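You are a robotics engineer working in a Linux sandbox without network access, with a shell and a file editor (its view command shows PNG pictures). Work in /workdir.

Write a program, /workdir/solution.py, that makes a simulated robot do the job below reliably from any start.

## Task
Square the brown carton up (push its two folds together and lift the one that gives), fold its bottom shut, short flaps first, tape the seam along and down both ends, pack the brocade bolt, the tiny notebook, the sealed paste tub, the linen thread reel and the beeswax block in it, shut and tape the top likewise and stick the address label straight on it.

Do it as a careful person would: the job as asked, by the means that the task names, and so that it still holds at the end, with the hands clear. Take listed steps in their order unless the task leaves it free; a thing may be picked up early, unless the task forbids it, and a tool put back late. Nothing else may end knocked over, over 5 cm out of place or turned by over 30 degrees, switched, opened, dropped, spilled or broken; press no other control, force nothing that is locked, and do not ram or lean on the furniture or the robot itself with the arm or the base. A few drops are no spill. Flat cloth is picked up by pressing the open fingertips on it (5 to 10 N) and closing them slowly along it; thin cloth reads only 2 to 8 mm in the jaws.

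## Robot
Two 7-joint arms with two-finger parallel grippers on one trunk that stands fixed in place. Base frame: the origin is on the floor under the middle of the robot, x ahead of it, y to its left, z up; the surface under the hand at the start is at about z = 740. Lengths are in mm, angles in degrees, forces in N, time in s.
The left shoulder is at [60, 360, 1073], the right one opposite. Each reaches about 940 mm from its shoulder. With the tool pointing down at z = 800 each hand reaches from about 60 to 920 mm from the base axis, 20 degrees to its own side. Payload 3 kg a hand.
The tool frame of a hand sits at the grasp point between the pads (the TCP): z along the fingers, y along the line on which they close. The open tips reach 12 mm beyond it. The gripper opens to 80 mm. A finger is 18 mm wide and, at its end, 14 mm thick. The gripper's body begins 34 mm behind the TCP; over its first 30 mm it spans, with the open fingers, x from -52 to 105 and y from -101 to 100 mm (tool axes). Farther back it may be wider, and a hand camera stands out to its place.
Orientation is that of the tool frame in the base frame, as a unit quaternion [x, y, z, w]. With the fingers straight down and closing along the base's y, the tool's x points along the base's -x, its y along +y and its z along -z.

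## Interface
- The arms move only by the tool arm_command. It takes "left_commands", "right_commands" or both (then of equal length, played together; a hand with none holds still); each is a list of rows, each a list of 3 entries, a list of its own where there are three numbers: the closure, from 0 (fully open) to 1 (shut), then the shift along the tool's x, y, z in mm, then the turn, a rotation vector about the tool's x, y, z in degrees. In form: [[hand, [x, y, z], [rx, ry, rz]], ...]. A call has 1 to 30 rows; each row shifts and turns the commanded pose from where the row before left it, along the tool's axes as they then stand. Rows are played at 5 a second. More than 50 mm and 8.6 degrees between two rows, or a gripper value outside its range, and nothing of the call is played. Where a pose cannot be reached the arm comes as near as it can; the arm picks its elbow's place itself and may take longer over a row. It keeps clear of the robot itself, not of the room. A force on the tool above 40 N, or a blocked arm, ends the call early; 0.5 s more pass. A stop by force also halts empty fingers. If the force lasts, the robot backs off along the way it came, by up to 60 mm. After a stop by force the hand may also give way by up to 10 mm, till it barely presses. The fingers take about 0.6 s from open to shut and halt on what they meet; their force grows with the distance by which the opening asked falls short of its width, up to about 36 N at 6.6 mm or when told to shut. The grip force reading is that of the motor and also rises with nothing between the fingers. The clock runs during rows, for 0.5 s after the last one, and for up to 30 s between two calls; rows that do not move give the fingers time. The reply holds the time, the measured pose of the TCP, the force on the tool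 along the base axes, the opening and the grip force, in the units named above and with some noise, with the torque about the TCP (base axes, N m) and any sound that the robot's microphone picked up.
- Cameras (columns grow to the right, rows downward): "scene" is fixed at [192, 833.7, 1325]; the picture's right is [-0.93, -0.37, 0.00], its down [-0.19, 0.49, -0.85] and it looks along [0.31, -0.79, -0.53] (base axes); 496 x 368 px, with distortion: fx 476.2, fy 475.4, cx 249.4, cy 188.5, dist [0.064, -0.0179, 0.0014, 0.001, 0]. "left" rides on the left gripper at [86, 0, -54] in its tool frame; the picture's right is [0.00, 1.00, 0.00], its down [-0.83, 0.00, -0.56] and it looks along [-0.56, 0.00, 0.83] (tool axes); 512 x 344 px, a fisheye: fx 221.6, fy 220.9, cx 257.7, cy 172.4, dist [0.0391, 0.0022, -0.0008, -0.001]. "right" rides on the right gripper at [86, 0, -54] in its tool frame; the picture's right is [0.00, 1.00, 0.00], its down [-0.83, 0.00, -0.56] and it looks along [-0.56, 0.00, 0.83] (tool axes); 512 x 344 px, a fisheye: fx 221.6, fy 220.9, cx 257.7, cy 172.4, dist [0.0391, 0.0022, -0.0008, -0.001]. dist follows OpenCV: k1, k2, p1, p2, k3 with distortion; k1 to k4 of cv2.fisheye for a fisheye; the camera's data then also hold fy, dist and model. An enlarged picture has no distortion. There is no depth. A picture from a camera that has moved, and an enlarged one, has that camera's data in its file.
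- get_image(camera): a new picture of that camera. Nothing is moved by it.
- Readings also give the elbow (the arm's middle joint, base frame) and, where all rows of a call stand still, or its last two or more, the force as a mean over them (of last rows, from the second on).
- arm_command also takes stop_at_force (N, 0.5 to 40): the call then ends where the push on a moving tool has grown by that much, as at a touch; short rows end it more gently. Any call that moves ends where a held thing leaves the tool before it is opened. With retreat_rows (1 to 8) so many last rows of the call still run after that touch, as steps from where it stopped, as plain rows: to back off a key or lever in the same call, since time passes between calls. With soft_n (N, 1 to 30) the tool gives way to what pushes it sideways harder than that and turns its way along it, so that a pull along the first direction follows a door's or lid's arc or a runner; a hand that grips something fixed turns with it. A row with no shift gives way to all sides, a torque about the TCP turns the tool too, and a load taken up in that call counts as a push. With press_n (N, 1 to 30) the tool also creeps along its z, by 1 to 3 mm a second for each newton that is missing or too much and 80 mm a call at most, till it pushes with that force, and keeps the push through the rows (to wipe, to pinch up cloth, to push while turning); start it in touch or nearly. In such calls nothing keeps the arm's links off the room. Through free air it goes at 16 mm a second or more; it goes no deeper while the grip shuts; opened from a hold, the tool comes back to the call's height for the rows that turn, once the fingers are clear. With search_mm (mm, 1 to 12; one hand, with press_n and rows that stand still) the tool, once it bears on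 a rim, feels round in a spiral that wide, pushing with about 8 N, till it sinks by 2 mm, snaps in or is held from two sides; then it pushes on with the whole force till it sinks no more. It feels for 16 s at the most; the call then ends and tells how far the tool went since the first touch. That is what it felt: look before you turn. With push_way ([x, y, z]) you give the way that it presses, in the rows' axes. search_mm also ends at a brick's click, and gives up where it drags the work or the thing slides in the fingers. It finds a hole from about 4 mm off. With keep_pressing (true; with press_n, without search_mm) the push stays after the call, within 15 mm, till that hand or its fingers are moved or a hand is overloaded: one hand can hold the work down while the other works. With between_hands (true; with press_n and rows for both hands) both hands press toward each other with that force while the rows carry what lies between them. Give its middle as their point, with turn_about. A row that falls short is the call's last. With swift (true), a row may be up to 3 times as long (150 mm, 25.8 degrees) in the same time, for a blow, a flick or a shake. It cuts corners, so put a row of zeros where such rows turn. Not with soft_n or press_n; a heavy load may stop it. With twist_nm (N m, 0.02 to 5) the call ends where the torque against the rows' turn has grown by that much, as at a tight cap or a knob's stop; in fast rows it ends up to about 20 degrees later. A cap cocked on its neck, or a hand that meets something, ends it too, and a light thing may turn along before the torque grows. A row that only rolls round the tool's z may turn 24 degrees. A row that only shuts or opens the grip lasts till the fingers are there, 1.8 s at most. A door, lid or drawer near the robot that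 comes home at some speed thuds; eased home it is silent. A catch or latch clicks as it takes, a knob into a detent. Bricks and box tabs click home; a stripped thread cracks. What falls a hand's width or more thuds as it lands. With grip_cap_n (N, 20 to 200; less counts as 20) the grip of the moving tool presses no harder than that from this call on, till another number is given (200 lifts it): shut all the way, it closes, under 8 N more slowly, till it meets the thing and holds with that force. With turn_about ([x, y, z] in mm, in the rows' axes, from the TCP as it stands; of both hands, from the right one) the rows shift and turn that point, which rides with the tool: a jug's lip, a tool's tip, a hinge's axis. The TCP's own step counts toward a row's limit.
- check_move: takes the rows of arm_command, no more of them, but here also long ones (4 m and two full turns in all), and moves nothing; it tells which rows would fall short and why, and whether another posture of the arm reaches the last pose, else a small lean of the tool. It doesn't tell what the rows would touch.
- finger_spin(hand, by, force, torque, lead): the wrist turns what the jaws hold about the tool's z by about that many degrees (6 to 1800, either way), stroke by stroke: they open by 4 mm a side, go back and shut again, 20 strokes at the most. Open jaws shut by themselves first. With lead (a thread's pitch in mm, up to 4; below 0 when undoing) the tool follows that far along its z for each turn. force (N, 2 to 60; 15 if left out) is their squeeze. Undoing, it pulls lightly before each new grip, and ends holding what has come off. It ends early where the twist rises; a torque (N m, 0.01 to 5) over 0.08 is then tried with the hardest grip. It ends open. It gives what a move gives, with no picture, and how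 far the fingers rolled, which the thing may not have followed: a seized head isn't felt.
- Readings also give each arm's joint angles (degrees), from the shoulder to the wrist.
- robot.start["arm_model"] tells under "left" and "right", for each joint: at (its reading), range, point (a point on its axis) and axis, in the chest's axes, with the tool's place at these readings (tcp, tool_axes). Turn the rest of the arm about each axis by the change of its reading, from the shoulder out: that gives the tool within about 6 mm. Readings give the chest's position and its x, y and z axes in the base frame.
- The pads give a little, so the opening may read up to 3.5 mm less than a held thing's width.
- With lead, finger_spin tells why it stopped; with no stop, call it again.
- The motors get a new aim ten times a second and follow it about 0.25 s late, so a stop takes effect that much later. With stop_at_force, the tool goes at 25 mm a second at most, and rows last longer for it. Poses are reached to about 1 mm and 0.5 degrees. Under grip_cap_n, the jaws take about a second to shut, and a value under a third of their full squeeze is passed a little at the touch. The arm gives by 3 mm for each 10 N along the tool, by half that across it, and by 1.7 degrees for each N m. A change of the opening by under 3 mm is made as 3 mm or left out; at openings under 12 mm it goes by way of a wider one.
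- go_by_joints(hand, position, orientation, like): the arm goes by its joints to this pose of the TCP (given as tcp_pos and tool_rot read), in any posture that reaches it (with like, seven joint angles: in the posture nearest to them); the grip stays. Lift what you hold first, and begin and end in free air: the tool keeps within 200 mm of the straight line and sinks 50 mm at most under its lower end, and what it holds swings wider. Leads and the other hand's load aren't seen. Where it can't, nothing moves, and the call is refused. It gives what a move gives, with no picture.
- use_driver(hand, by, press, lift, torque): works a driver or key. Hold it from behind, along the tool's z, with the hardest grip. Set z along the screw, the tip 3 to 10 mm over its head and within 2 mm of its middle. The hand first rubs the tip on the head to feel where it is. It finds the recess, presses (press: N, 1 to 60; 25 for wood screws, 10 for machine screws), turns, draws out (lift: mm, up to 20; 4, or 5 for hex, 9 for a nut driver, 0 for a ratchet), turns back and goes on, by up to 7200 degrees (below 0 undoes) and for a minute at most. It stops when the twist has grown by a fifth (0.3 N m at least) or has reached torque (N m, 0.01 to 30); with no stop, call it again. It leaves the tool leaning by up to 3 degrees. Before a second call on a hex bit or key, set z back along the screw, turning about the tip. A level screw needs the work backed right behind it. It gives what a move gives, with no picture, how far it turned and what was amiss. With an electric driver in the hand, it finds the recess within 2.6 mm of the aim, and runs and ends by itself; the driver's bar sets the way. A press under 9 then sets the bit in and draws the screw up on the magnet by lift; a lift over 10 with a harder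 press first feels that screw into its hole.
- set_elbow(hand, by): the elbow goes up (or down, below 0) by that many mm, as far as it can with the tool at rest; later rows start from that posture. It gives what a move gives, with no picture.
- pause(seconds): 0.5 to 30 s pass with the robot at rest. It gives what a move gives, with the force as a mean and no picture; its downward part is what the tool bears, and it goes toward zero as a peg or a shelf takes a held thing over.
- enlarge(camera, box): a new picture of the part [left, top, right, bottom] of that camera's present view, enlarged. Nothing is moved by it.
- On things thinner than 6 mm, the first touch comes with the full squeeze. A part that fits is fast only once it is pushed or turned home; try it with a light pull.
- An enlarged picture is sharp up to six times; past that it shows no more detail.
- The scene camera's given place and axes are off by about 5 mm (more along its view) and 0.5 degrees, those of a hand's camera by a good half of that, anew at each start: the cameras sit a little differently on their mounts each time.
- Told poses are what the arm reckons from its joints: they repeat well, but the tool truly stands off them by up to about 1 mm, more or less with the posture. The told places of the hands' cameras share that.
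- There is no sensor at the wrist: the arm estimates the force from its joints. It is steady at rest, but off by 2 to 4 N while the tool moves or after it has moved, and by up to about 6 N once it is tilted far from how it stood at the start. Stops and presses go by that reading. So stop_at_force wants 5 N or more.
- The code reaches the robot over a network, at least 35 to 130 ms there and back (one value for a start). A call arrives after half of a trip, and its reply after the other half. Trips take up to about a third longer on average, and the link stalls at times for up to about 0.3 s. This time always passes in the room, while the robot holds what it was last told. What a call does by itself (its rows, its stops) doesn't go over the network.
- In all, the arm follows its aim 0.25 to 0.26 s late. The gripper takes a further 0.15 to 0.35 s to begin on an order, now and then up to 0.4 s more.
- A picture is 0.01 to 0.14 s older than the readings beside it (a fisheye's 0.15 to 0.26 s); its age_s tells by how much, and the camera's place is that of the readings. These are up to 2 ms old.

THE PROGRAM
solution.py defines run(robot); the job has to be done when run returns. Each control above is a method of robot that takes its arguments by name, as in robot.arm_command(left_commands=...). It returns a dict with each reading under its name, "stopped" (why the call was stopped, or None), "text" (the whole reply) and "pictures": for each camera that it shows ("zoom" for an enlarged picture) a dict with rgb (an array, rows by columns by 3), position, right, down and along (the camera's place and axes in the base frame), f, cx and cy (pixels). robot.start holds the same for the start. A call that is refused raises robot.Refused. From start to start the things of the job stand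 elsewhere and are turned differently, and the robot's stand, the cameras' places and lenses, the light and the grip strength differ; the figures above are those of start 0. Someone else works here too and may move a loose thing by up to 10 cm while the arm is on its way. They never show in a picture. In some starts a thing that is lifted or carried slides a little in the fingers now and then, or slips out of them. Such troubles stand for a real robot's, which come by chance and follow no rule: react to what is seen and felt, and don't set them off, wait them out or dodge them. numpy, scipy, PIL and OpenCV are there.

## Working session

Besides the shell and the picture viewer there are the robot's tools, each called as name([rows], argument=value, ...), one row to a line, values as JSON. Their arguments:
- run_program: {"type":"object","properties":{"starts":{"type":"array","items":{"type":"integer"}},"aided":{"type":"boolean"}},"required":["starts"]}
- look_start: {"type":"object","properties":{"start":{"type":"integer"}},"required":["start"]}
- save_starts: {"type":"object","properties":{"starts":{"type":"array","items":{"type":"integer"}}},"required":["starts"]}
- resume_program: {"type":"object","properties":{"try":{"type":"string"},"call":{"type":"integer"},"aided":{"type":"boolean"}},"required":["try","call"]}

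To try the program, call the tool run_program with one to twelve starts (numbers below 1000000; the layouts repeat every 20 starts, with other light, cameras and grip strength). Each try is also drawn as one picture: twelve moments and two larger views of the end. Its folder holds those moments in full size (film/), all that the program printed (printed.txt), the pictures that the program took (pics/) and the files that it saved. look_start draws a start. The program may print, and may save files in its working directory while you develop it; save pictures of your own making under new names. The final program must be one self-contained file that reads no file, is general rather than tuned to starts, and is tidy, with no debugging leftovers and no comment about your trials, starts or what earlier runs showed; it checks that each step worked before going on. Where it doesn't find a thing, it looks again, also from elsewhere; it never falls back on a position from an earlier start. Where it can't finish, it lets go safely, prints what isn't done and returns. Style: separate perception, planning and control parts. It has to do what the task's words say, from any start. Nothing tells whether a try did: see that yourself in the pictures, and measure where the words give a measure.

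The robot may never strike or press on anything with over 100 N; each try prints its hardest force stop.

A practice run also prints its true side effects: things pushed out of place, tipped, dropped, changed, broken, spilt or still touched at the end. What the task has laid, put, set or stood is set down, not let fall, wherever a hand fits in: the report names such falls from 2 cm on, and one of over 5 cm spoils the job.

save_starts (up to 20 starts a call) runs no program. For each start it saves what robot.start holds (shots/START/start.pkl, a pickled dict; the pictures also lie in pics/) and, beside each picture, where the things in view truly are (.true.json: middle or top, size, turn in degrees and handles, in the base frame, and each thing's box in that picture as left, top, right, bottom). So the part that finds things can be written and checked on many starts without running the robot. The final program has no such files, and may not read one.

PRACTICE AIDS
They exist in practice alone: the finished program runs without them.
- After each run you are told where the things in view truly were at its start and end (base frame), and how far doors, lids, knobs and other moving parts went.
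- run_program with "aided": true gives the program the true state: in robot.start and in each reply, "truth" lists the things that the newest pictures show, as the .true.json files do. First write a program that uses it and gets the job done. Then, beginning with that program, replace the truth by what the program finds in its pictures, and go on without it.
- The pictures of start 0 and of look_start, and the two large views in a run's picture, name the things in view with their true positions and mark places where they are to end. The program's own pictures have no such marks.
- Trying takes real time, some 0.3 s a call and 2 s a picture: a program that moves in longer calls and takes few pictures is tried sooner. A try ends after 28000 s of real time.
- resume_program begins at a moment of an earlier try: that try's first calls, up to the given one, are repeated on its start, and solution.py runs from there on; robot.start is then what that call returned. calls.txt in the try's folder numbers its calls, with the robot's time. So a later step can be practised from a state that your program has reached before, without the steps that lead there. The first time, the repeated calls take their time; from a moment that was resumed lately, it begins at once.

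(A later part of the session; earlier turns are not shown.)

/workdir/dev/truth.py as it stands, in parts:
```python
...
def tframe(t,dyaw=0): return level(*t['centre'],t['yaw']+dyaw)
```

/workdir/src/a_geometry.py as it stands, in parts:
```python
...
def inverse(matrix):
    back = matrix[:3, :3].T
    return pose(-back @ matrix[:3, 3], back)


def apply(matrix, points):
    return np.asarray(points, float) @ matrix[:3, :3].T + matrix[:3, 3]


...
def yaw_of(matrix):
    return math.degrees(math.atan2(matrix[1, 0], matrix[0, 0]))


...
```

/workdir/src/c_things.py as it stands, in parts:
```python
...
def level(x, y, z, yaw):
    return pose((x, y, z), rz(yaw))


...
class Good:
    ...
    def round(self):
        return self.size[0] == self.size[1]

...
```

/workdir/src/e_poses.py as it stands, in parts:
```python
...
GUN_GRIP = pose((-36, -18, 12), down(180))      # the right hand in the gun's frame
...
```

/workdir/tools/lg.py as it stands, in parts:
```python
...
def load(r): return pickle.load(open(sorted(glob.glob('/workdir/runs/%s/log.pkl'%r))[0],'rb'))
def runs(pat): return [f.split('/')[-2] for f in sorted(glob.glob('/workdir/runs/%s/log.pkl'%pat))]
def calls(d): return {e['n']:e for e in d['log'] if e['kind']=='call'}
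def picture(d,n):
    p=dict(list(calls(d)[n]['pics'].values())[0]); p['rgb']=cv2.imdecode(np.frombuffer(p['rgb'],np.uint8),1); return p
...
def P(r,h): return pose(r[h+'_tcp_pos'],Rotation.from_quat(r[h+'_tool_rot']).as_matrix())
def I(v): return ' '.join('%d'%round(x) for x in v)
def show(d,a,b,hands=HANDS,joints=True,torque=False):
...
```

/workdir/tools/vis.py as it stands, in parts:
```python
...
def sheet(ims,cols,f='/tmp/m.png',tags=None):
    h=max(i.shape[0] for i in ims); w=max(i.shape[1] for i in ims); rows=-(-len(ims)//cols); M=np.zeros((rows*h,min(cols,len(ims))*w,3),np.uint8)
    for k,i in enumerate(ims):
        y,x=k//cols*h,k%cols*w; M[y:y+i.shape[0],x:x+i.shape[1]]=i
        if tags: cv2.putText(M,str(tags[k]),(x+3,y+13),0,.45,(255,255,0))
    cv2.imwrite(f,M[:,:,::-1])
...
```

View /tmp/m.png

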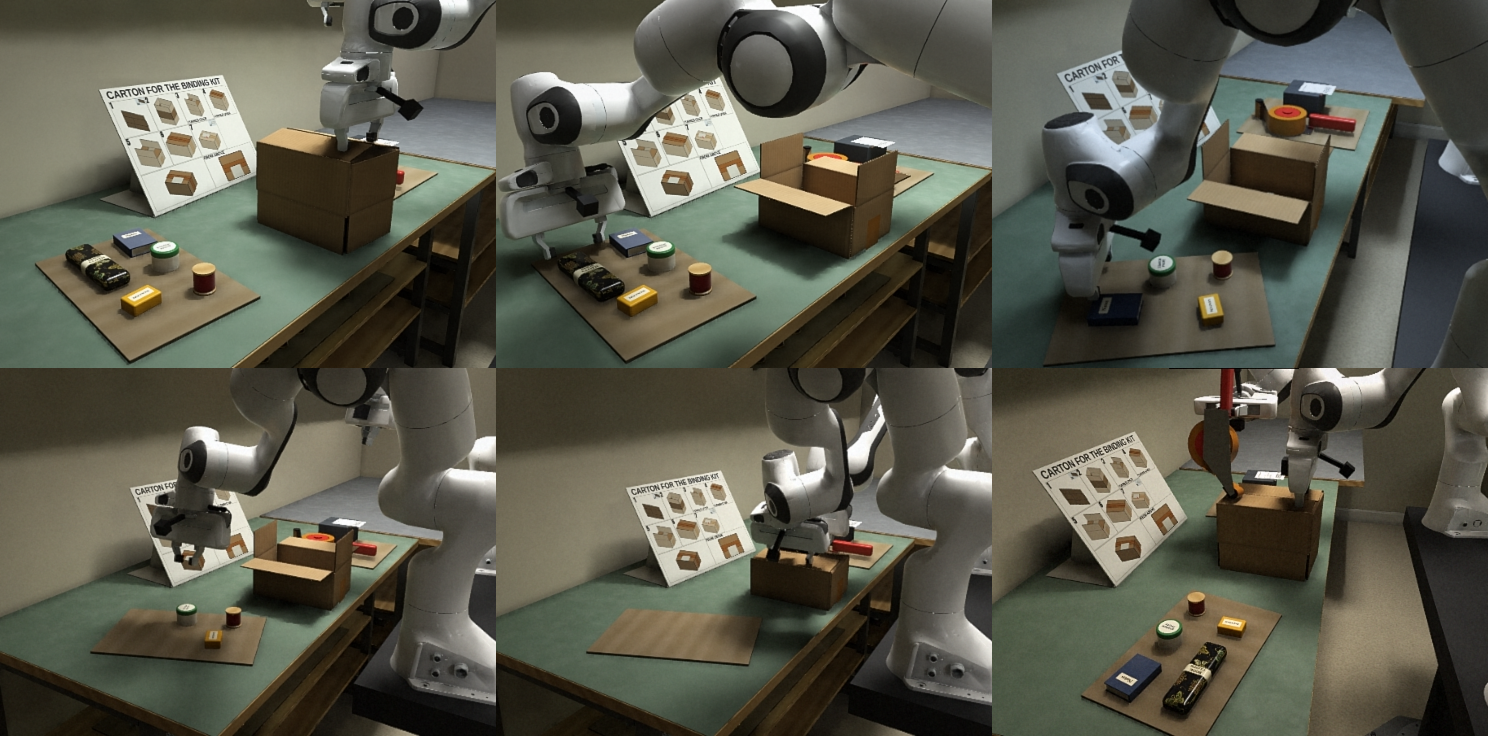

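```bash
cd /workdir; python3 - <<'E'
exec(open('tools/lg.py').read())
d=load('053_start14'); show(d,62,78,joints=False,torque=True)
d=load('053_start0'); show(d,214,224,joints=False,torque=True)
d=load('053_start3'); show(d,191,199,joints=False)
E
```

```text
    STEP 5 tape its bottom
#64 t170 |L 471 -4 1001 e(0 -1 1;0) F(-1 0 1) o80.0 M(0.05 -0.09 0.04) |R 607 -171 1149 e(1 0 0;0) F(-3 0 0) o79.5 M(-0.13 -0.26 -0.14) 
#65 t172 |L 472 -4 931 e(2 -2 8;0) F(-1 1 18) o78.6 M(0.00 0.04 0.09) 
#66 t177 |R 619 -366 1014 e(0 0 0;0) F(-4 1 1) o59.7 M(-0.11 -0.26 0.02) 
#68 t181 |R 599 -343 822 e(-1 1 0;0) F(-4 1 0) o59.7 M(0.03 -0.18 0.07) 
#69 t183 |R 599 -343 787 e(-1 1 0;0) F(-3 3 1) o59.7 M(-0.31 -0.13 0.06) 
#70 t184 |R 598 -343 788 e(-1 1 1;0) F(-3 3 1) o22.0 M(-0.47 -0.29 0.08) 
#71 t191 |R 794 -72 1109 e(1 -1 1;0) F(-4 -1 -2) o22.0 M(-0.43 -0.34 -0.78) 
#72 t193 |R 784 -29 1009 e(0 0 0;0) F(-4 -1 -3) o22.0 M(-0.46 -0.24 -0.67) 
#73 t194 |R 768 -29 1010 e(2 -1 1;1) F(1 -2 -2) o22.3 M(-0.53 -0.83 -0.88) 
#74 t196 |R 767 -28 1055 e(1 0 0;1) F(-1 0 -3) o22.6 M(-0.54 -0.79 -1.01) 
#75 t200 |R 684 -24 1112 e(1 0 1;0) F(-4 0 0) o22.0 M(-0.63 -0.25 -0.80) 
#76 t202 |R 657 -23 1105 e(0 0 2;0) F(-4 0 0) o22.0 M(-0.33 -0.10 -0.78) 
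    withdraw
#78 t204 |L 471 -3 1061 e(1 0 1;0) F(-2 0 -2) o80.0 M(0.17 -0.18 -0.13) 
#215 t564 |R 476 -424 823 e(0 0 1;0) F(0 0 0) o59.5 M(0.04 0.04 0.06) 
#216 t566 |R 477 -424 788 e(1 0 2;0) F(1 -1 -1) o59.5 M(0.17 0.12 0.08) 
#217 t568 |R 476 -424 789 e(0 0 2;0) F(1 -1 -1) o21.8 M(0.16 0.12 0.03) 
#218 t574 |R 715 -41 1036 e(1 0 3;0) F(-2 -2 -2) o21.8 M(-0.39 -0.04 0.05) 
#219 t576 |R 704 2 938 e(1 1 2;0) F(-2 -2 -3) o21.8 M(-0.27 -0.09 -0.05) 
#220 t578 |R 688 2 939 e(4 0 3;2) F(6 -1 -4) o21.8 M(-0.05 -1.10 -0.14) heard: rip
#221 t579 |R 687 1 984 e(3 -1 3;2) F(5 -2 -5) o22.1 M(-0.19 -0.89 -0.12) heard: snap, rip
#222 t583 |R 602 4 1038 e(0 0 2;0) F(-1 -1 -3) o21.8 M(-0.28 0.03 -0.08) heard: rip
#223 t585 |R 576 6 1033 e(1 1 3;0) F(2 -1 4) o21.8 M(-0.18 0.21 0.17) heard: rip
    withdraw
#191 t489 |L 573 148 817 F(-6 0 -5) o80.0 |R 304 120 819 F(4 2 0) o80.0 
#192 t492 |L 558 148 964 e(1 0 0;0) F(-1 -1 -2) o79.8 |R 320 120 965 e(0 1 1;0) F(0 -1 -1) o80.0 
#193 t495 |L 541 280 1139 e(1 0 1;0) F(0 0 -3) o79.8 |R 335 -13 1139 e(-1 0 1;0) F(-1 1 0) o80.0 
#196 t506 |L 430 311 842 e(0 0 1;0) F(0 -2 -1) o79.8 |R 439 -47 842 e(0 0 0;0) F(-1 -1 1) o80.0 
#197 t511 |L 434 216 917 e(1 0 0;0) F(0 1 -2) o79.8 |R 436 49 917 e(0 0 1;0) F(-2 -2 0) o80.0 
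#198 t513 |L 434 184 862 e(1 -2 8;0) F(-1 3 4) o79.6 |R 436 81 865 e(0 4 12;1) F(-3 -4 6) o80.0 
    withdraw
```

```bash
cd /workdir; cat >> tools/lg.py <<'E'
def ang(d,*ns):
    c=calls(d)
    for n in ns:
        T={t['name']:t for t in c[n]['truth']}
        print('  @%d'%n,' '.join('%s=%.0f'%(''.join(w[0] for w in k.split()[2:4]),t['now']) for k,t in sorted(T.items()) if 'now' in t),[(I(t['centre']),t['yaw'],t['tilt']) for k,t in T.items() if k=='brown carton'])
def things(d,n,keys,F=np.eye(4)):
    print('  @%d'%n,' | '.join('%s %s y%d t%d'%(t['name'].split()[-1],I(apply(inverse(F),t['centre'])),t['yaw'],t['tilt']) for t in calls(d)[n]['truth'] if any(k in t['name'] for k in keys) and 'yaw' in t and 'centre' in t))
def looks(d): return [e for e in d['log'] if e['kind']=='carton']
def state(d,i):
    return pickle.loads(d['states'][i][1])
E
python3 - <<'E'
exec(open('tools/lg.py').read())
d=load('053_start11'); ang(d,63,64,65,66); 
d3=load('053_start3'); ang(d3,195,196,197,198,199,204,205,206,207)
F=level(434,132.5,740,0)
for n in (184,186,187,194,195,204): things(d3,n,['bolt','note','wax','tub','reel'],F)
print([(n,e['name'],list(e['pics'])) for n,e in calls(d3).items() if 183<n<206 and e['pics']])
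d14=load('053_start14'); ang(d14,63,65,67,77)
for D,ns in ((d14,(67,70,71,72,73,74,75,76,77)),(load('053_start0'),(217,219,220,221,223,224))):
    c=calls(D)
    for n in ns: things(D,n,['gun'],P(c[n]['r'],'right')@inverse(GUN_GRIP))
    print([(e['n'],I(e['got']['values']),I(e['true'][1]['values'])) for e in looks(D) if e['n']<ns[0]][-1])
E
ls runs/053_start3/pics | tail -22 | tr '\n' ' '
```

```text
  @63 bb=52 bt=2 bw=93 fb=45 lb=91 lw=87 rb=97 rw=87 [('537 30 866', -4.0, 90)]
  @64 bb=52 bw=93 fb=45 lb=91 lt=0 lw=87 rb=97 rw=87 [('537 30 866', -4.0, 90)]
  @65 bb=78 bw=93 fb=78 ft=1 lb=90 lt=0 lw=87 rb=97 [('537 29 867', -4.0, 90)]
  @66 bb=77 bt=1 bw=93 fb=77 ft=1 lb=90 lt=0 lw=87 rb=97 [('537 29 866', -4.0, 90)]
  @195 bt=-89 bw=92 ft=-89 lt=96 lw=88 rb=90 rt=90 rw=88 [('440 56 792', -178.0, 90)]
  @196 bb=90 bt=-89 bw=92 ft=-89 lt=96 rb=90 rt=90 [('440 56 792', -178.0, 90)]
  @197 bb=90 bt=6 bw=92 ft=7 lt=96 lw=88 rt=90 rw=88 [('440 56 792', -179.0, 90)]
  @198 bb=90 bt=85 bw=92 ft=76 lt=96 lw=88 rt=90 rw=88 [('440 56 792', -179.0, 90)]
  @199 bb=90 bt=85 bw=92 ft=76 lt=96 lw=88 rt=90 rw=88 [('440 56 792', -179.0, 90)]
  @204 bb=90 bt=16 bw=92 ft=14 lb=90 lt=96 lw=88 rb=90 rt=90 rw=88 [('439 62 792', -179.0, 90)]
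  @205 bb=90 bt=16 bw=92 ft=14 lb=90 lt=96 lw=88 rb=90 rt=90 rw=88 [('439 62 792', -179.0, 90)]
  @206 bb=90 bt=84 bw=92 ft=78 lb=90 lt=96 lw=88 rb=90 rt=90 rw=88 [('439 62 792', -179.0, 90)]
  @207 bb=90 bt=84 bw=92 ft=78 lb=90 lt=96 lw=88 rb=90 rt=90 rw=88 [('439 62 792', -179.0, 90)]
  @184 bolt 0 -16 19 y-89 t0 | notebook 11 -14 40 y-89 t0 | tub 3 48 23 y-67 t0 | reel 4 46 65 y-66 t1 | block 12 -14 59 y-89 t0
  @186 bolt 0 -16 19 y-89 t0 | notebook 11 -14 40 y-89 t0 | tub 3 48 23 y-67 t0 | reel 4 46 61 y-66 t0 | block 12 -14 59 y-89 t0
  @187 bolt 0 -16 19 y-89 t0 | notebook 11 -14 40 y-89 t0 | tub 3 48 23 y-67 t0 | reel 4 46 61 y-66 t0 | block 12 -14 59 y-89 t0
  @194 bolt -3 -16 19 y-88 t0 | notebook 8 -14 40 y-88 t0 | tub -1 48 23 y-66 t0 | reel 0 46 61 y-66 t0 | block 8 -14 59 y-89 t0
  @195 bolt -3 -16 19 y-88 t0 | notebook 8 -14 40 y-88 t0 | tub -1 48 23 y-66 t0 | reel 0 46 61 y-66 t0 | block 8 -14 59 y-89 t0
  @204 reel 0 52 61 y-66 t0 | block 8 -8 59 y-89 t0
[(187, 'get_image', ['right']), (188, 'enlarge', ['zoom']), (194, 'get_image', ['left']), (195, 'get_image', ['right']), (199, 'get_image', ['scene']), (203, 'get_image', ['left']), (204, 'get_image', ['right'])]
  @63 bb=51 bt=1 bw=93 fb=47 lb=96 lw=87 rb=97 rw=87 [('539 -83 866', -2.0, 90)]
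  @65 bb=90 bw=93 fb=90 ft=1 lb=95 lt=-0 lw=87 rb=96 [('539 -83 866', -2.0, 90)]
  @67 bb=90 bw=93 fb=90 ft=1 lb=95 lt=-0 lw=87 rb=96 [('539 -83 866', -2.0, 90)]
  @77 bb=90 bw=93 fb=90 lb=93 lt=-0 lw=87 rb=96 [('539 -83 866', -2.0, 90)]
226_right.json 226_right.png 227_zoom.json 227_zoom.png 233_left.json 233_left.png 234_right.json 234_right.png 239_scene.json 239_scene.png 243_left.json 243_left.png 244_right.json 244_right.png 247_scene.json 247_scene.png 251_left.json 251_left.png 252_right.json 252_right.png 255_scene.json 255_scene.png Traceback (most recent call last):
  File "<stdin>", line 10, in <module>
  File "<string>", line 13, in P
KeyError: 'right_tcp_pos'
```

```bash
cd /workdir; cat >> tools/lg.py <<'E'
def reading(d,n):
    c=calls(d)
    while 'right_tcp_pos' not in c[n]['r']: n-=1
    return c[n]['r']
E
python3 - <<'E'
exec(open('tools/lg.py').read())
for r in runs('053*'):
    D=load(r); c=calls(D)
    for e in D['log']:
        if e['kind']=='thing' and 'gun' in e['name'] and e['n']>20 and e['true']:
            n=e['n']; print(r,n,'seen err',None if e['got'] is None else np.append(apply(inverse(tframe(e['true'])),e['got'][:3,3]),yaw_of(e['got'])-e['true']['yaw']), 'carton err',[(q['got']['values']-q['true'][1]['values'])[:3] for q in looks(D) if q['n']<n][-1])
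            for k in range(n+3,n+11):
                if k in c and any('gun' in t['name'] for t in c[k]['truth']):
                    R=reading(D,k); t=[t for t in c[k]['truth'] if 'gun' in t['name']][0]
                    if k in(n+3,n+4,n+6,n+9): print('    ',k,I(apply(GUN_GRIP@inverse(P(R,'right')),t['centre'])),'F',I(R['right_force']),'M %.2f'%R['right_torque'][1],c[k]['heard'])
d0=load('053_start0'); print([(n,list(e['pics'])) for n,e in calls(d0).items() if n>222 and e['pics']]); print([(n,list(e['pics'])) for n,e in calls(d0).items() if 'zoom' in e['pics']])
E
```

```text
[(224, ['scene']), (232, ['left']), (233, ['right']), (236, ['scene']), (239, ['zoom'])]
[(97, ['zoom']), (183, ['zoom']), (239, ['zoom'])]
```

```bash
cd /workdir; python3 - <<'E'
exec(open('tools/lg.py').read())
D=load('053_start14'); c=calls(D)
for n in (63,67,70,77): print(n,c[n]['name'],[t['name'].replace('brown carton','c') for t in c[n]['truth']])
print([(e['n'],e['name'],e['true'] is not None,None if e['got'] is None else (I(e['got'][:3,3]),round(yaw_of(e['got']),1))) for e in D['log'] if e['kind']=='thing'])
d0=load('053_start0')
sheet([picture(D,67)['rgb']]+[picture(d0,n)['rgb'] for n in (97,224,232,233,239)],3)
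E
```

```text
63 get_image ['c', 'brocade bolt', 'c inside', 'tiny notebook', 'sealed paste tub', 'linen thread reel', 'beeswax block', 'address label', 'c front bottom flap', 'c back bottom flap', 'c right bottom flap', 'c left bottom flap', 'c back wall', 'c right wall', 'c left wall', 'c back top flap']
67 get_image ['c', 'brocade bolt', 'c inside', 'tiny notebook', 'sealed paste tub', 'linen thread reel', 'beeswax block', 'address label', 'c left bottom flap', 'c left wall', 'c front bottom flap', 'c back bottom flap', 'c back wall', 'c right bottom flap', 'c left top flap', 'c front top flap']
70 arm_command ['c', 'brocade bolt', 'c inside', 'tiny notebook', 'sealed paste tub', 'linen thread reel', 'beeswax block', 'address label', 'c left bottom flap', 'red tape gun', 'c left wall', 'c front bottom flap', 'taping board', 'c back bottom flap', 'c back wall', 'c right bottom flap']
77 get_image ['c', 'brocade bolt', 'c inside', 'tiny notebook', 'sealed paste tub', 'linen thread reel', 'beeswax block', 'address label', 'c left bottom flap', 'red tape gun', 'c left wall', 'c front bottom flap', 'c back bottom flap', 'c back wall', 'c right bottom flap', 'c left top flap']
[(3, 'red tape gun', False, ('636 -318 775', 2.2)), (17, 'red tape gun', True, ('635 -324 775', 3.3)), (17, 'tiny notebook', True, ('686 464 755', 74.5)), (17, 'beeswax block', True, ('563 301 756', -3.3)), (17, 'sealed paste tub', True, ('666 362 765', 0.0)), (17, 'brocade bolt', True, ('585 439 758', 81.0)), (17, 'linen thread reel', True, ('651 259 765', 0.0)), (67, 'red tape gun', False, ('635 -324 775', 3.4))]
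```

View /tmp/m.png

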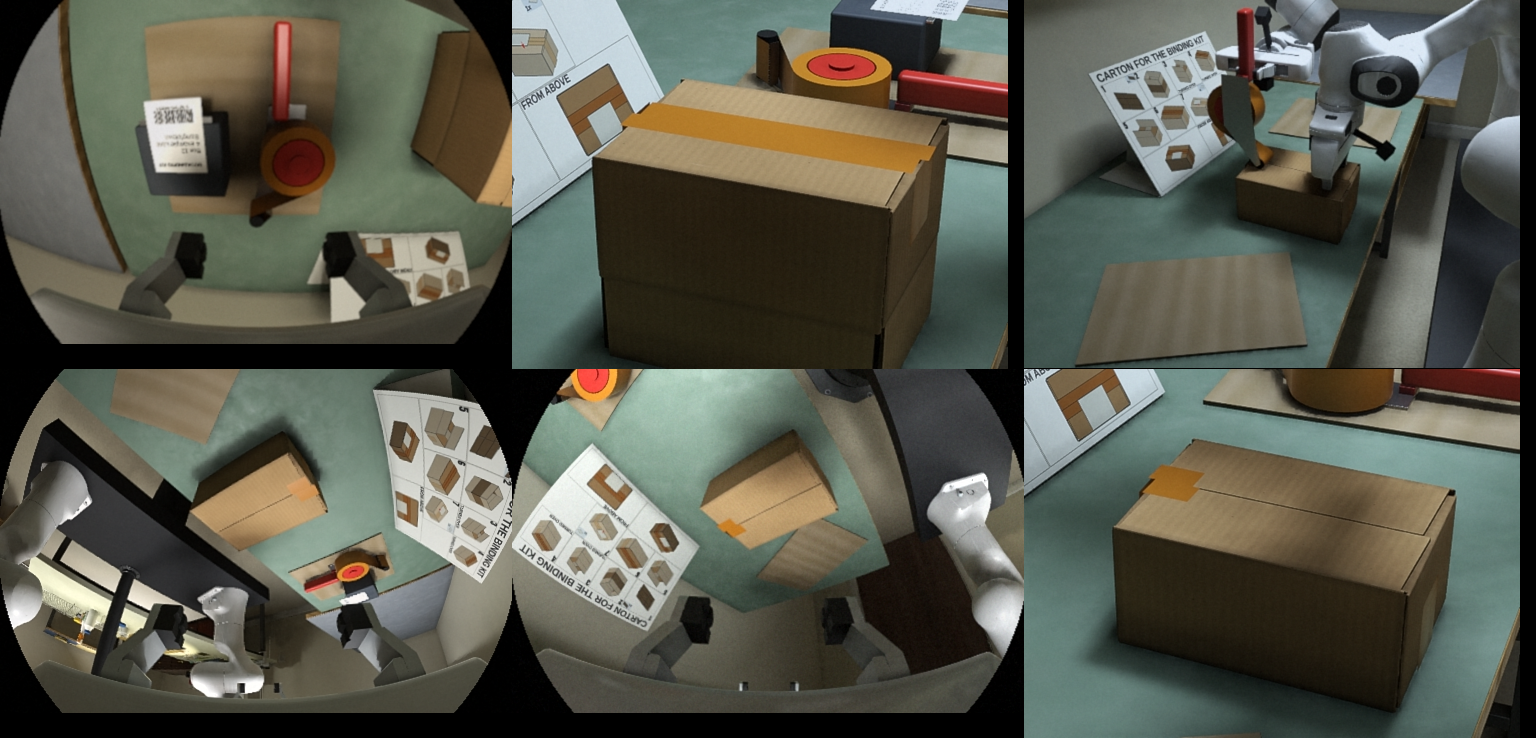

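```bash
cd /workdir; python3 - <<'E'
exec(open('tools/lg.py').read())
for r in runs('053*'):
    D=load(r); c=calls(D)
    for e in D['log']:
        if e['kind']=='thing' and 'gun' in e['name'] and e['n']>20:
            n=e['n']; print(r,n,'carton err',[(q['got']['values']-q['true'][1]['values'])[:3] for q in looks(D) if q['n']<n][-1])
            for k in list(range(n+3,n+10))+[n+13,n+15,n+16]:
                if k in c and 'right_tcp_pos' in c[k]['r']:
                    R=c[k]['r']; t=[t for t in c[k]['truth'] if 'gun' in t['name']]
                    print('    ',k-n,I(apply(GUN_GRIP@inverse(P(R,'right')),t[0]['centre'])) if t else '?','F',I(R['right_force']),'M %.2f'%R['right_torque'][1],'o',R['right_opening'],' '.join(c[k]['heard'])[7:],end=';')
            print()
E
```

```text
053_start0 67 carton err [-1.3 -1.2  0.4]
     3 0 -1 -1 F -1 -1 2 M 0.13 o 21.8 ;     4 0 0 0 F -2 -2 -4 M -0.20 o 21.8 ;     5 -1 0 -1 F -1 -2 -2 M -0.10 o 21.8 ;     6 0 1 -1 F 6 -1 -3 M -1.10 o 22.1 ;     7 -1 1 -1 F 6 -2 -4 M -1.09 o 22.1 rip;     8 0 0 -1 F 0 -3 -4 M -0.03 o 21.8 rip;     9 0 0 0 F 1 -1 7 M 0.00 o 21.8 rip;     13 0 -1 -1 F 0 -2 -1 M 0.05 o 21.8 ;     15 0 -2 0 F -6 -1 -1 M 0.95 o 22.1 rip;     16 0 -2 -1 F -5 -2 -3 M 0.77 o 22.1 ;
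053_start0 214 carton err [-1.  -0.2  0.4]
     3 -2 -1 -2 F 1 -1 -1 M 0.12 o 21.8 ;     4 -1 0 -2 F -2 -2 -2 M -0.04 o 21.8 ;     5 -1 -1 -1 F -2 -2 -3 M -0.09 o 21.8 ;     6 -2 0 -1 F 6 -1 -4 M -1.10 o 21.8 rip;     7 -1 0 -1 F 5 -2 -5 M -0.89 o 22.1 snap, rip;     8 -1 0 -2 F -1 -1 -3 M 0.03 o 21.8 rip;     9 -1 -1 -2 F 2 -1 4 M 0.21 o 21.8 rip;     13 -1 -1 -2 F 0 0 -4 M 0.21 o 21.8 ;     15 -1 -2 -122 F 0 0 -1 M 0.01 o 55.0 ;     16 -1 -2 -274 F 1 0 0 M 0.24 o 55.0 ;
053_start11 75 carton err [-3.2 -1.9 -0.4]
     3 -2 -1 0 F 1 -2 2 M 0.19 o 21.9 ;     4 -1 0 -1 F 1 0 -3 M -0.32 o 21.9 ;     5 -1 0 -1 F 0 -2 -2 M -0.08 o 21.9 ;     6 -2 0 -1 F 7 -2 -4 M -0.97 o 22.1 ;     7 -2 1 -1 F 6 0 -6 M -0.77 o 22.4 rip;     8 -1 -1 -1 F 2 0 -3 M -0.08 o 21.9 ;     9 -1 -1 -2 F 2 1 3 M -0.03 o 21.9 rip;     13 -1 -1 -1 F 0 -1 -3 M 0.05 o 21.9 ;     15 0 -2 -1 F -4 1 -2 M 0.63 o 22.7 rip;     16 0 -3 -2 F -3 0 -4 M 0.52 o 22.7 ;
053_start14 67 carton err [-1.6 -0.4  0.3]
     3 1 -1 0 F -3 3 1 M -0.29 o 22.0 ;     4 -3 -1 -10 F -4 -1 -2 M -0.34 o 22.0 ;     5 -3 -1 -9 F -4 -1 -3 M -0.24 o 22.0 ;     6 -3 0 -9 F 1 -2 -2 M -0.83 o 22.3 ;     7 -3 1 -10 F -1 0 -3 M -0.79 o 22.6 ;     8 -2 -1 -9 F -4 0 0 M -0.25 o 22.0 ;     9 -3 -1 -10 F -4 0 0 M -0.10 o 22.0 ;     13 ? F -3 1 1 M -0.23 o 0.0 ;     16 ? F -3 1 0 M -0.16 o 0.0 ;
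053_start3 70 carton err [-0.5 -1.1  0.2]
     3 -1 -1 0 F -2 0 5 M 0.09 o 21.8 ;     4 1 -1 0 F -4 -3 -1 M -0.10 o 21.8 ;     5 1 -2 0 F -1 -3 -2 M 0.11 o 21.8 ;     6 1 0 0 F 4 0 -1 M -0.89 o 22.4 ;     7 0 1 0 F 4 -2 -3 M -0.71 o 22.5 rip;     8 2 -1 0 F -2 -2 -1 M 0.07 o 21.8 rip;     9 2 -1 0 F 0 -2 8 M 0.17 o 21.8 rip;     13 2 -3 0 F 0 -2 0 M 0.20 o 22.4 ;     15 2 -3 1 F -5 0 0 M 0.68 o 22.6 rip;     16 2 -3 1 F -7 -2 -3 M 0.91 o 22.6 ;
053_start8 76 carton err [-0.2 -0.5  0.4]
     3 -1 0 -1 F -1 2 2 M 0.17 o 21.8 ;     4 0 -2 -2 F 0 0 -5 M 0.29 o 21.8 ;     5 0 -1 -3 F 2 1 -5 M 0.40 o 21.8 ;     6 -1 1 -2 F 7 1 -5 M -0.35 o 22.4 ;     7 0 1 -2 F 4 -1 -8 M -0.21 o 22.8 rip;     8 1 -1 -3 F 1 0 -6 M 0.43 o 21.8 ;     9 0 -1 -2 F 3 0 5 M 0.58 o 21.8 rip;     13 0 -1 -2 F 2 0 -3 M 0.66 o 21.8 ;     15 1 -2 -2 F -2 -1 -5 M 1.07 o 22.4 rip;     16 1 -2 -2 F -2 -1 -6 M 0.98 o 22.4 ;
```

```bash
cd /workdir; ls; wc -l src/* dev/* tools/*
```

```text
__pycache__
build.py
dev
mk.sh
pics
runs
shots
solution.py
src
start0
tools
   134 src/a_geometry.py
   333 src/b_fitting.py
   219 src/c_things.py
   117 src/d_carton.py
   226 src/e_poses.py
    97 src/f_site.py
   173 src/g_arms.py
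   432 src/h_job.py
    21 dev/e1.py
    38 dev/e10.py
    24 dev/e11.py
     8 dev/e12.py
    20 dev/e13.py
     8 dev/e14.py
    14 dev/e15.py
    19 dev/e16.py
     8 dev/e17.py
    15 dev/e18.py
    24 dev/e19.py
    12 dev/e2.py
    18 dev/e20.py
    11 dev/e21.py
    10 dev/e22.py
     8 dev/e23.py
    14 dev/e24.py
    24 dev/e25.py
    13 dev/e26.py
    24 dev/e27.py
    17 dev/e28.py
    27 dev/e29.py
    16 dev/e3.py
    43 dev/e30.py
    18 dev/e31.py
    27 dev/e32.py
    25 dev/e4.py
    34 dev/e5.py
    20 dev/e6.py
    33 dev/e7.py
    21 dev/e8.py
    40 dev/e9.py
   101 dev/harness.py
    37 dev/kin.py
   168 dev/lib.py
    51 dev/sq.py
    18 dev/tp.py
    31 dev/truth.py
    34 tools/dry.py
     8 tools/dump.py
    46 tools/geo.py
    30 tools/ikmap.py
    46 tools/lg.py
    25 tools/maps.py
    15 tools/mont.py
     9 tools/ortho20.py
    21 tools/reach1.py
    15 tools/reach2.py
    11 tools/reach3.py
    32 tools/vis.py
  3083 total
```

```bash
cd /workdir; cat src/g_arms.py
```

```text
# =============================================================================
# Control: the arms and their cameras
# =============================================================================

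OPEN = 80.0
SAFE_Z = 1060.0         # a TCP height at which a hand passes over everything on the table
WRIST_MIDDLE = 96       # the left hand's bearing in the middle of its wrist's range


def bearing_and_lean(hand_pose):
    """Split a hand's rotation into from_rotvec(lean) @ down(bearing)."""
    z = hand_pose[:3, 2]
    lean = unit(np.cross((0, 0, -1), z)) * math.degrees(math.acos(np.clip(-z[2], -1, 1)))
    return yaw_of(from_rotvec(-lean) @ hand_pose[:3, :3]), lean


def paced(ways, speed, turn, landing=8.0, gain=14.0):
    """One pose a row for each hand, along ways that they cover together; slower at corners and ends."""
    legs = []
    for i in range(len(next(iter(ways.values()))) - 1):
        gaps = np.array([gap(way[i], way[i + 1]) for way in ways.values()])
        length = max(gaps[:, 0].max(), gaps[:, 1].max() * speed / turn)
        if length > 0.05:
            legs.append((i, length, np.array([way[i + 1][:3, 3] - way[i][:3, 3] for way in ways.values()]) / length))
    paces = [gain] + [min(speed, gain / max(1e-3, np.linalg.norm(after[2] - before[2], axis=1).max()))
                      for before, after in zip(legs, legs[1:])] + [landing / 2]
    for k in range(len(legs) - 1, 0, -1):
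        paces[k] = min(paces[k], math.sqrt(paces[k + 1] ** 2 + 2 * gain * legs[k][1]))
    rows = {hand: [] for hand in ways}
    for k, (i, length, _) in enumerate(legs):
        marks = np.linspace(0, length, 41)
        middles = (marks[1:] + marks[:-1]) / 2
        braking = 0.6 * gain if k == len(legs) - 1 else gain
        pace = np.minimum(np.sqrt(paces[k] ** 2 + 2 * gain * middles),
                          np.sqrt(paces[k + 1] ** 2 + 2 * braking * (length - middles)))
        clock = np.concatenate([[0], np.cumsum(np.diff(marks) / np.minimum(pace, speed))])
        count = max(1, math.ceil(clock[-1] - 1e-3))
        for share in np.interp(np.linspace(0, clock[-1], count + 1)[1:], clock, marks) / length:
            for hand, way in ways.items():
                rows[hand].append(blend(way[i], way[i + 1], share))
    return rows


class Arms:
    """Moves the hands through poses in the base frame, and keeps the latest readings."""

    def __init__(self, robot):
        self.robot, self.reading = robot, robot.start
        self.aim = {hand: self.pose(hand) for hand in HANDS}
        self.bearing = {hand: wrap(bearing_and_lean(self.aim[hand])[0], side * WRIST_MIDDLE)
                        for hand, side in HANDS.items()}
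        self.asked = dict.fromkeys(HANDS, OPEN)
        self.sounds = []

    def pose(self, hand):
        return pose(self.reading[hand + "_tcp_pos"], Rotation.from_quat(self.reading[hand + "_tool_rot"]).as_matrix())

    def force(self, hand):
        return vec(*self.reading[hand + "_force"])

    def opening(self, hand):
        return self.reading[hand + "_opening"]

    def call(self, name, **arguments):
        try:
            reply = getattr(self.robot, name)(**arguments)
        except self.robot.Refused as refusal:
            raise Trouble(f"{name} was refused: {refusal}") from None
        if "left_tcp_pos" in reply:
            self.reading = reply
        for line in reply["text"].splitlines():
            if line.startswith("heard:"):
                self.sounds += line[6:].replace(",", " ").split()
        return reply

    def heard(self):
        """The sounds since this was last asked."""
        sounds, self.sounds = self.sounds, []
        return sounds

    def set_aim(self, hand, aim):
        self.aim[hand] = aim
        self.bearing[hand] = wrap(bearing_and_lean(aim)[0], self.bearing[hand])

    def play(self, rows, options):
        """One call with these poses as its rows. False if it ended at the touch that was asked for."""
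        commands, before = {}, dict(self.aim)
        for hand, poses in rows.items():
            steps = [inverse(first) @ second for first, second in zip([before[hand]] + poses, poses)]
            commands[hand + "_commands"] = [
                [1 - self.asked[hand] / OPEN, step[:3, 3].tolist(), to_rotvec(step[:3, :3]).tolist()] for step in steps]
        stopped = self.call("arm_command", **commands, **options)["stopped"]
        short = []
        for hand, poses in rows.items():
            distance, angle = gap(poses[-1], self.pose(hand))
            if stopped or distance > 6 + 0.5 * norm(self.force(hand)) or angle > 6:
                nearest = min(range(len(poses)), key=lambda i: sum(gap(poses[i], self.pose(hand))))
                poses = poses[:nearest + 1] + [self.pose(hand)]
                short.append(hand)
            for aim in poses:
                self.set_aim(hand, aim)
        if stopped and "stop_at_force" in options:
            return False
        require(not stopped, stopped)
        require(not short, f"the {' and '.join(short)} hand fell short")
        return True

    def move(self, speed=45, turn=8, rest=0, opening=None, options=None, **ways):
        """Take each hand through its pose or poses, at up to `speed` mm and `turn` degrees a row.

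        `rest` still rows follow. `opening` is one for all these hands, or a dict by hand.
        """
        ways = {hand: way if isinstance(way, list) else [way] for hand, way in ways.items()}
        if opening is not None:
            self.asked.update(opening if isinstance(opening, dict) else dict.fromkeys(ways, opening))
        count = max(map(len, ways.values()))
        ways = {hand: [self.aim[hand]] + way + way[-1:] * (count - len(way)) for hand, way in ways.items()}
        rows = paced(ways, speed, turn)
        rows = {hand: (rows[hand] + way[-1:] * rest) or way[-1:] for hand, way in ways.items()}
        total = max(map(len, rows.values()))
        return all(self.play({hand: poses[first:first + 30] for hand, poses in rows.items()}, options or {})
                   for first in range(0, total, 30))

    def jaws(self, hand, opening, rest=1, **options):
        self.move(opening=opening, rest=rest, options=options, **{hand: self.aim[hand]})
        return self.opening(hand)

    def way_over(self, hand, goal, height):
        """Up, across and down to the goal, the wrist turning the way that its range allows."""
        start = self.aim[hand]
        bearing, lean = bearing_and_lean(goal)
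        first = vec(*start[:2, 3], max(start[2, 3], height), self.bearing[hand], *bearing_and_lean(start)[1])
        last = vec(*goal[:2, 3], max(goal[2, 3], height), wrap(bearing, HANDS[hand] * WRIST_MIDDLE), *lean)
        return [pose(v[:3], from_rotvec(v[4:]) @ down(v[3])) for v in np.linspace(first, last, 4)] + [goal]

    def travel(self, height=SAFE_Z, rest=1, opening=None, **goals):
        """Take each hand through free air to its pose, or to the first of its poses and on through them."""
        ways = {}
        for hand, goal in goals.items():
            goal = goal if isinstance(goal, list) else [goal]
            ways[hand] = self.way_over(hand, goal[0], height) + goal[1:]
        self.move(rest=rest, opening=opening, **ways)

    def true_up(self):
        """In free air, go on from the measured poses if the commanded ones have drifted from them."""
        for hand in HANDS:
            distance, angle = gap(self.aim[hand], self.pose(hand))
            if distance > 3 or angle > 1.2:
                self.set_aim(hand, self.pose(hand))


class Eyes:
    """Takes the hand cameras' pictures, and knows each camera's colour gains and its trim on the mount."""

    def __init__(self, arms):
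        self.arms, self.gains, self.trims = arms, {}, {}

    def shoot(self, hand):
        picture = self.arms.call("get_image", camera=hand)["pictures"][hand]
        if hand not in self.gains:
            self.gains[hand] = colour_gains(View(picture))
        return hand, picture

    def views(self, shots):
        return [View(picture, self.trims.get(hand), self.gains[hand]) for hand, picture in shots]

    def look(self, *hands):
        return self.views([self.shoot(hand) for hand in hands])

    def hands(self):
        return [(shape, self.arms.pose(hand)) for hand in HANDS for shape in HAND_SHAPES]
```

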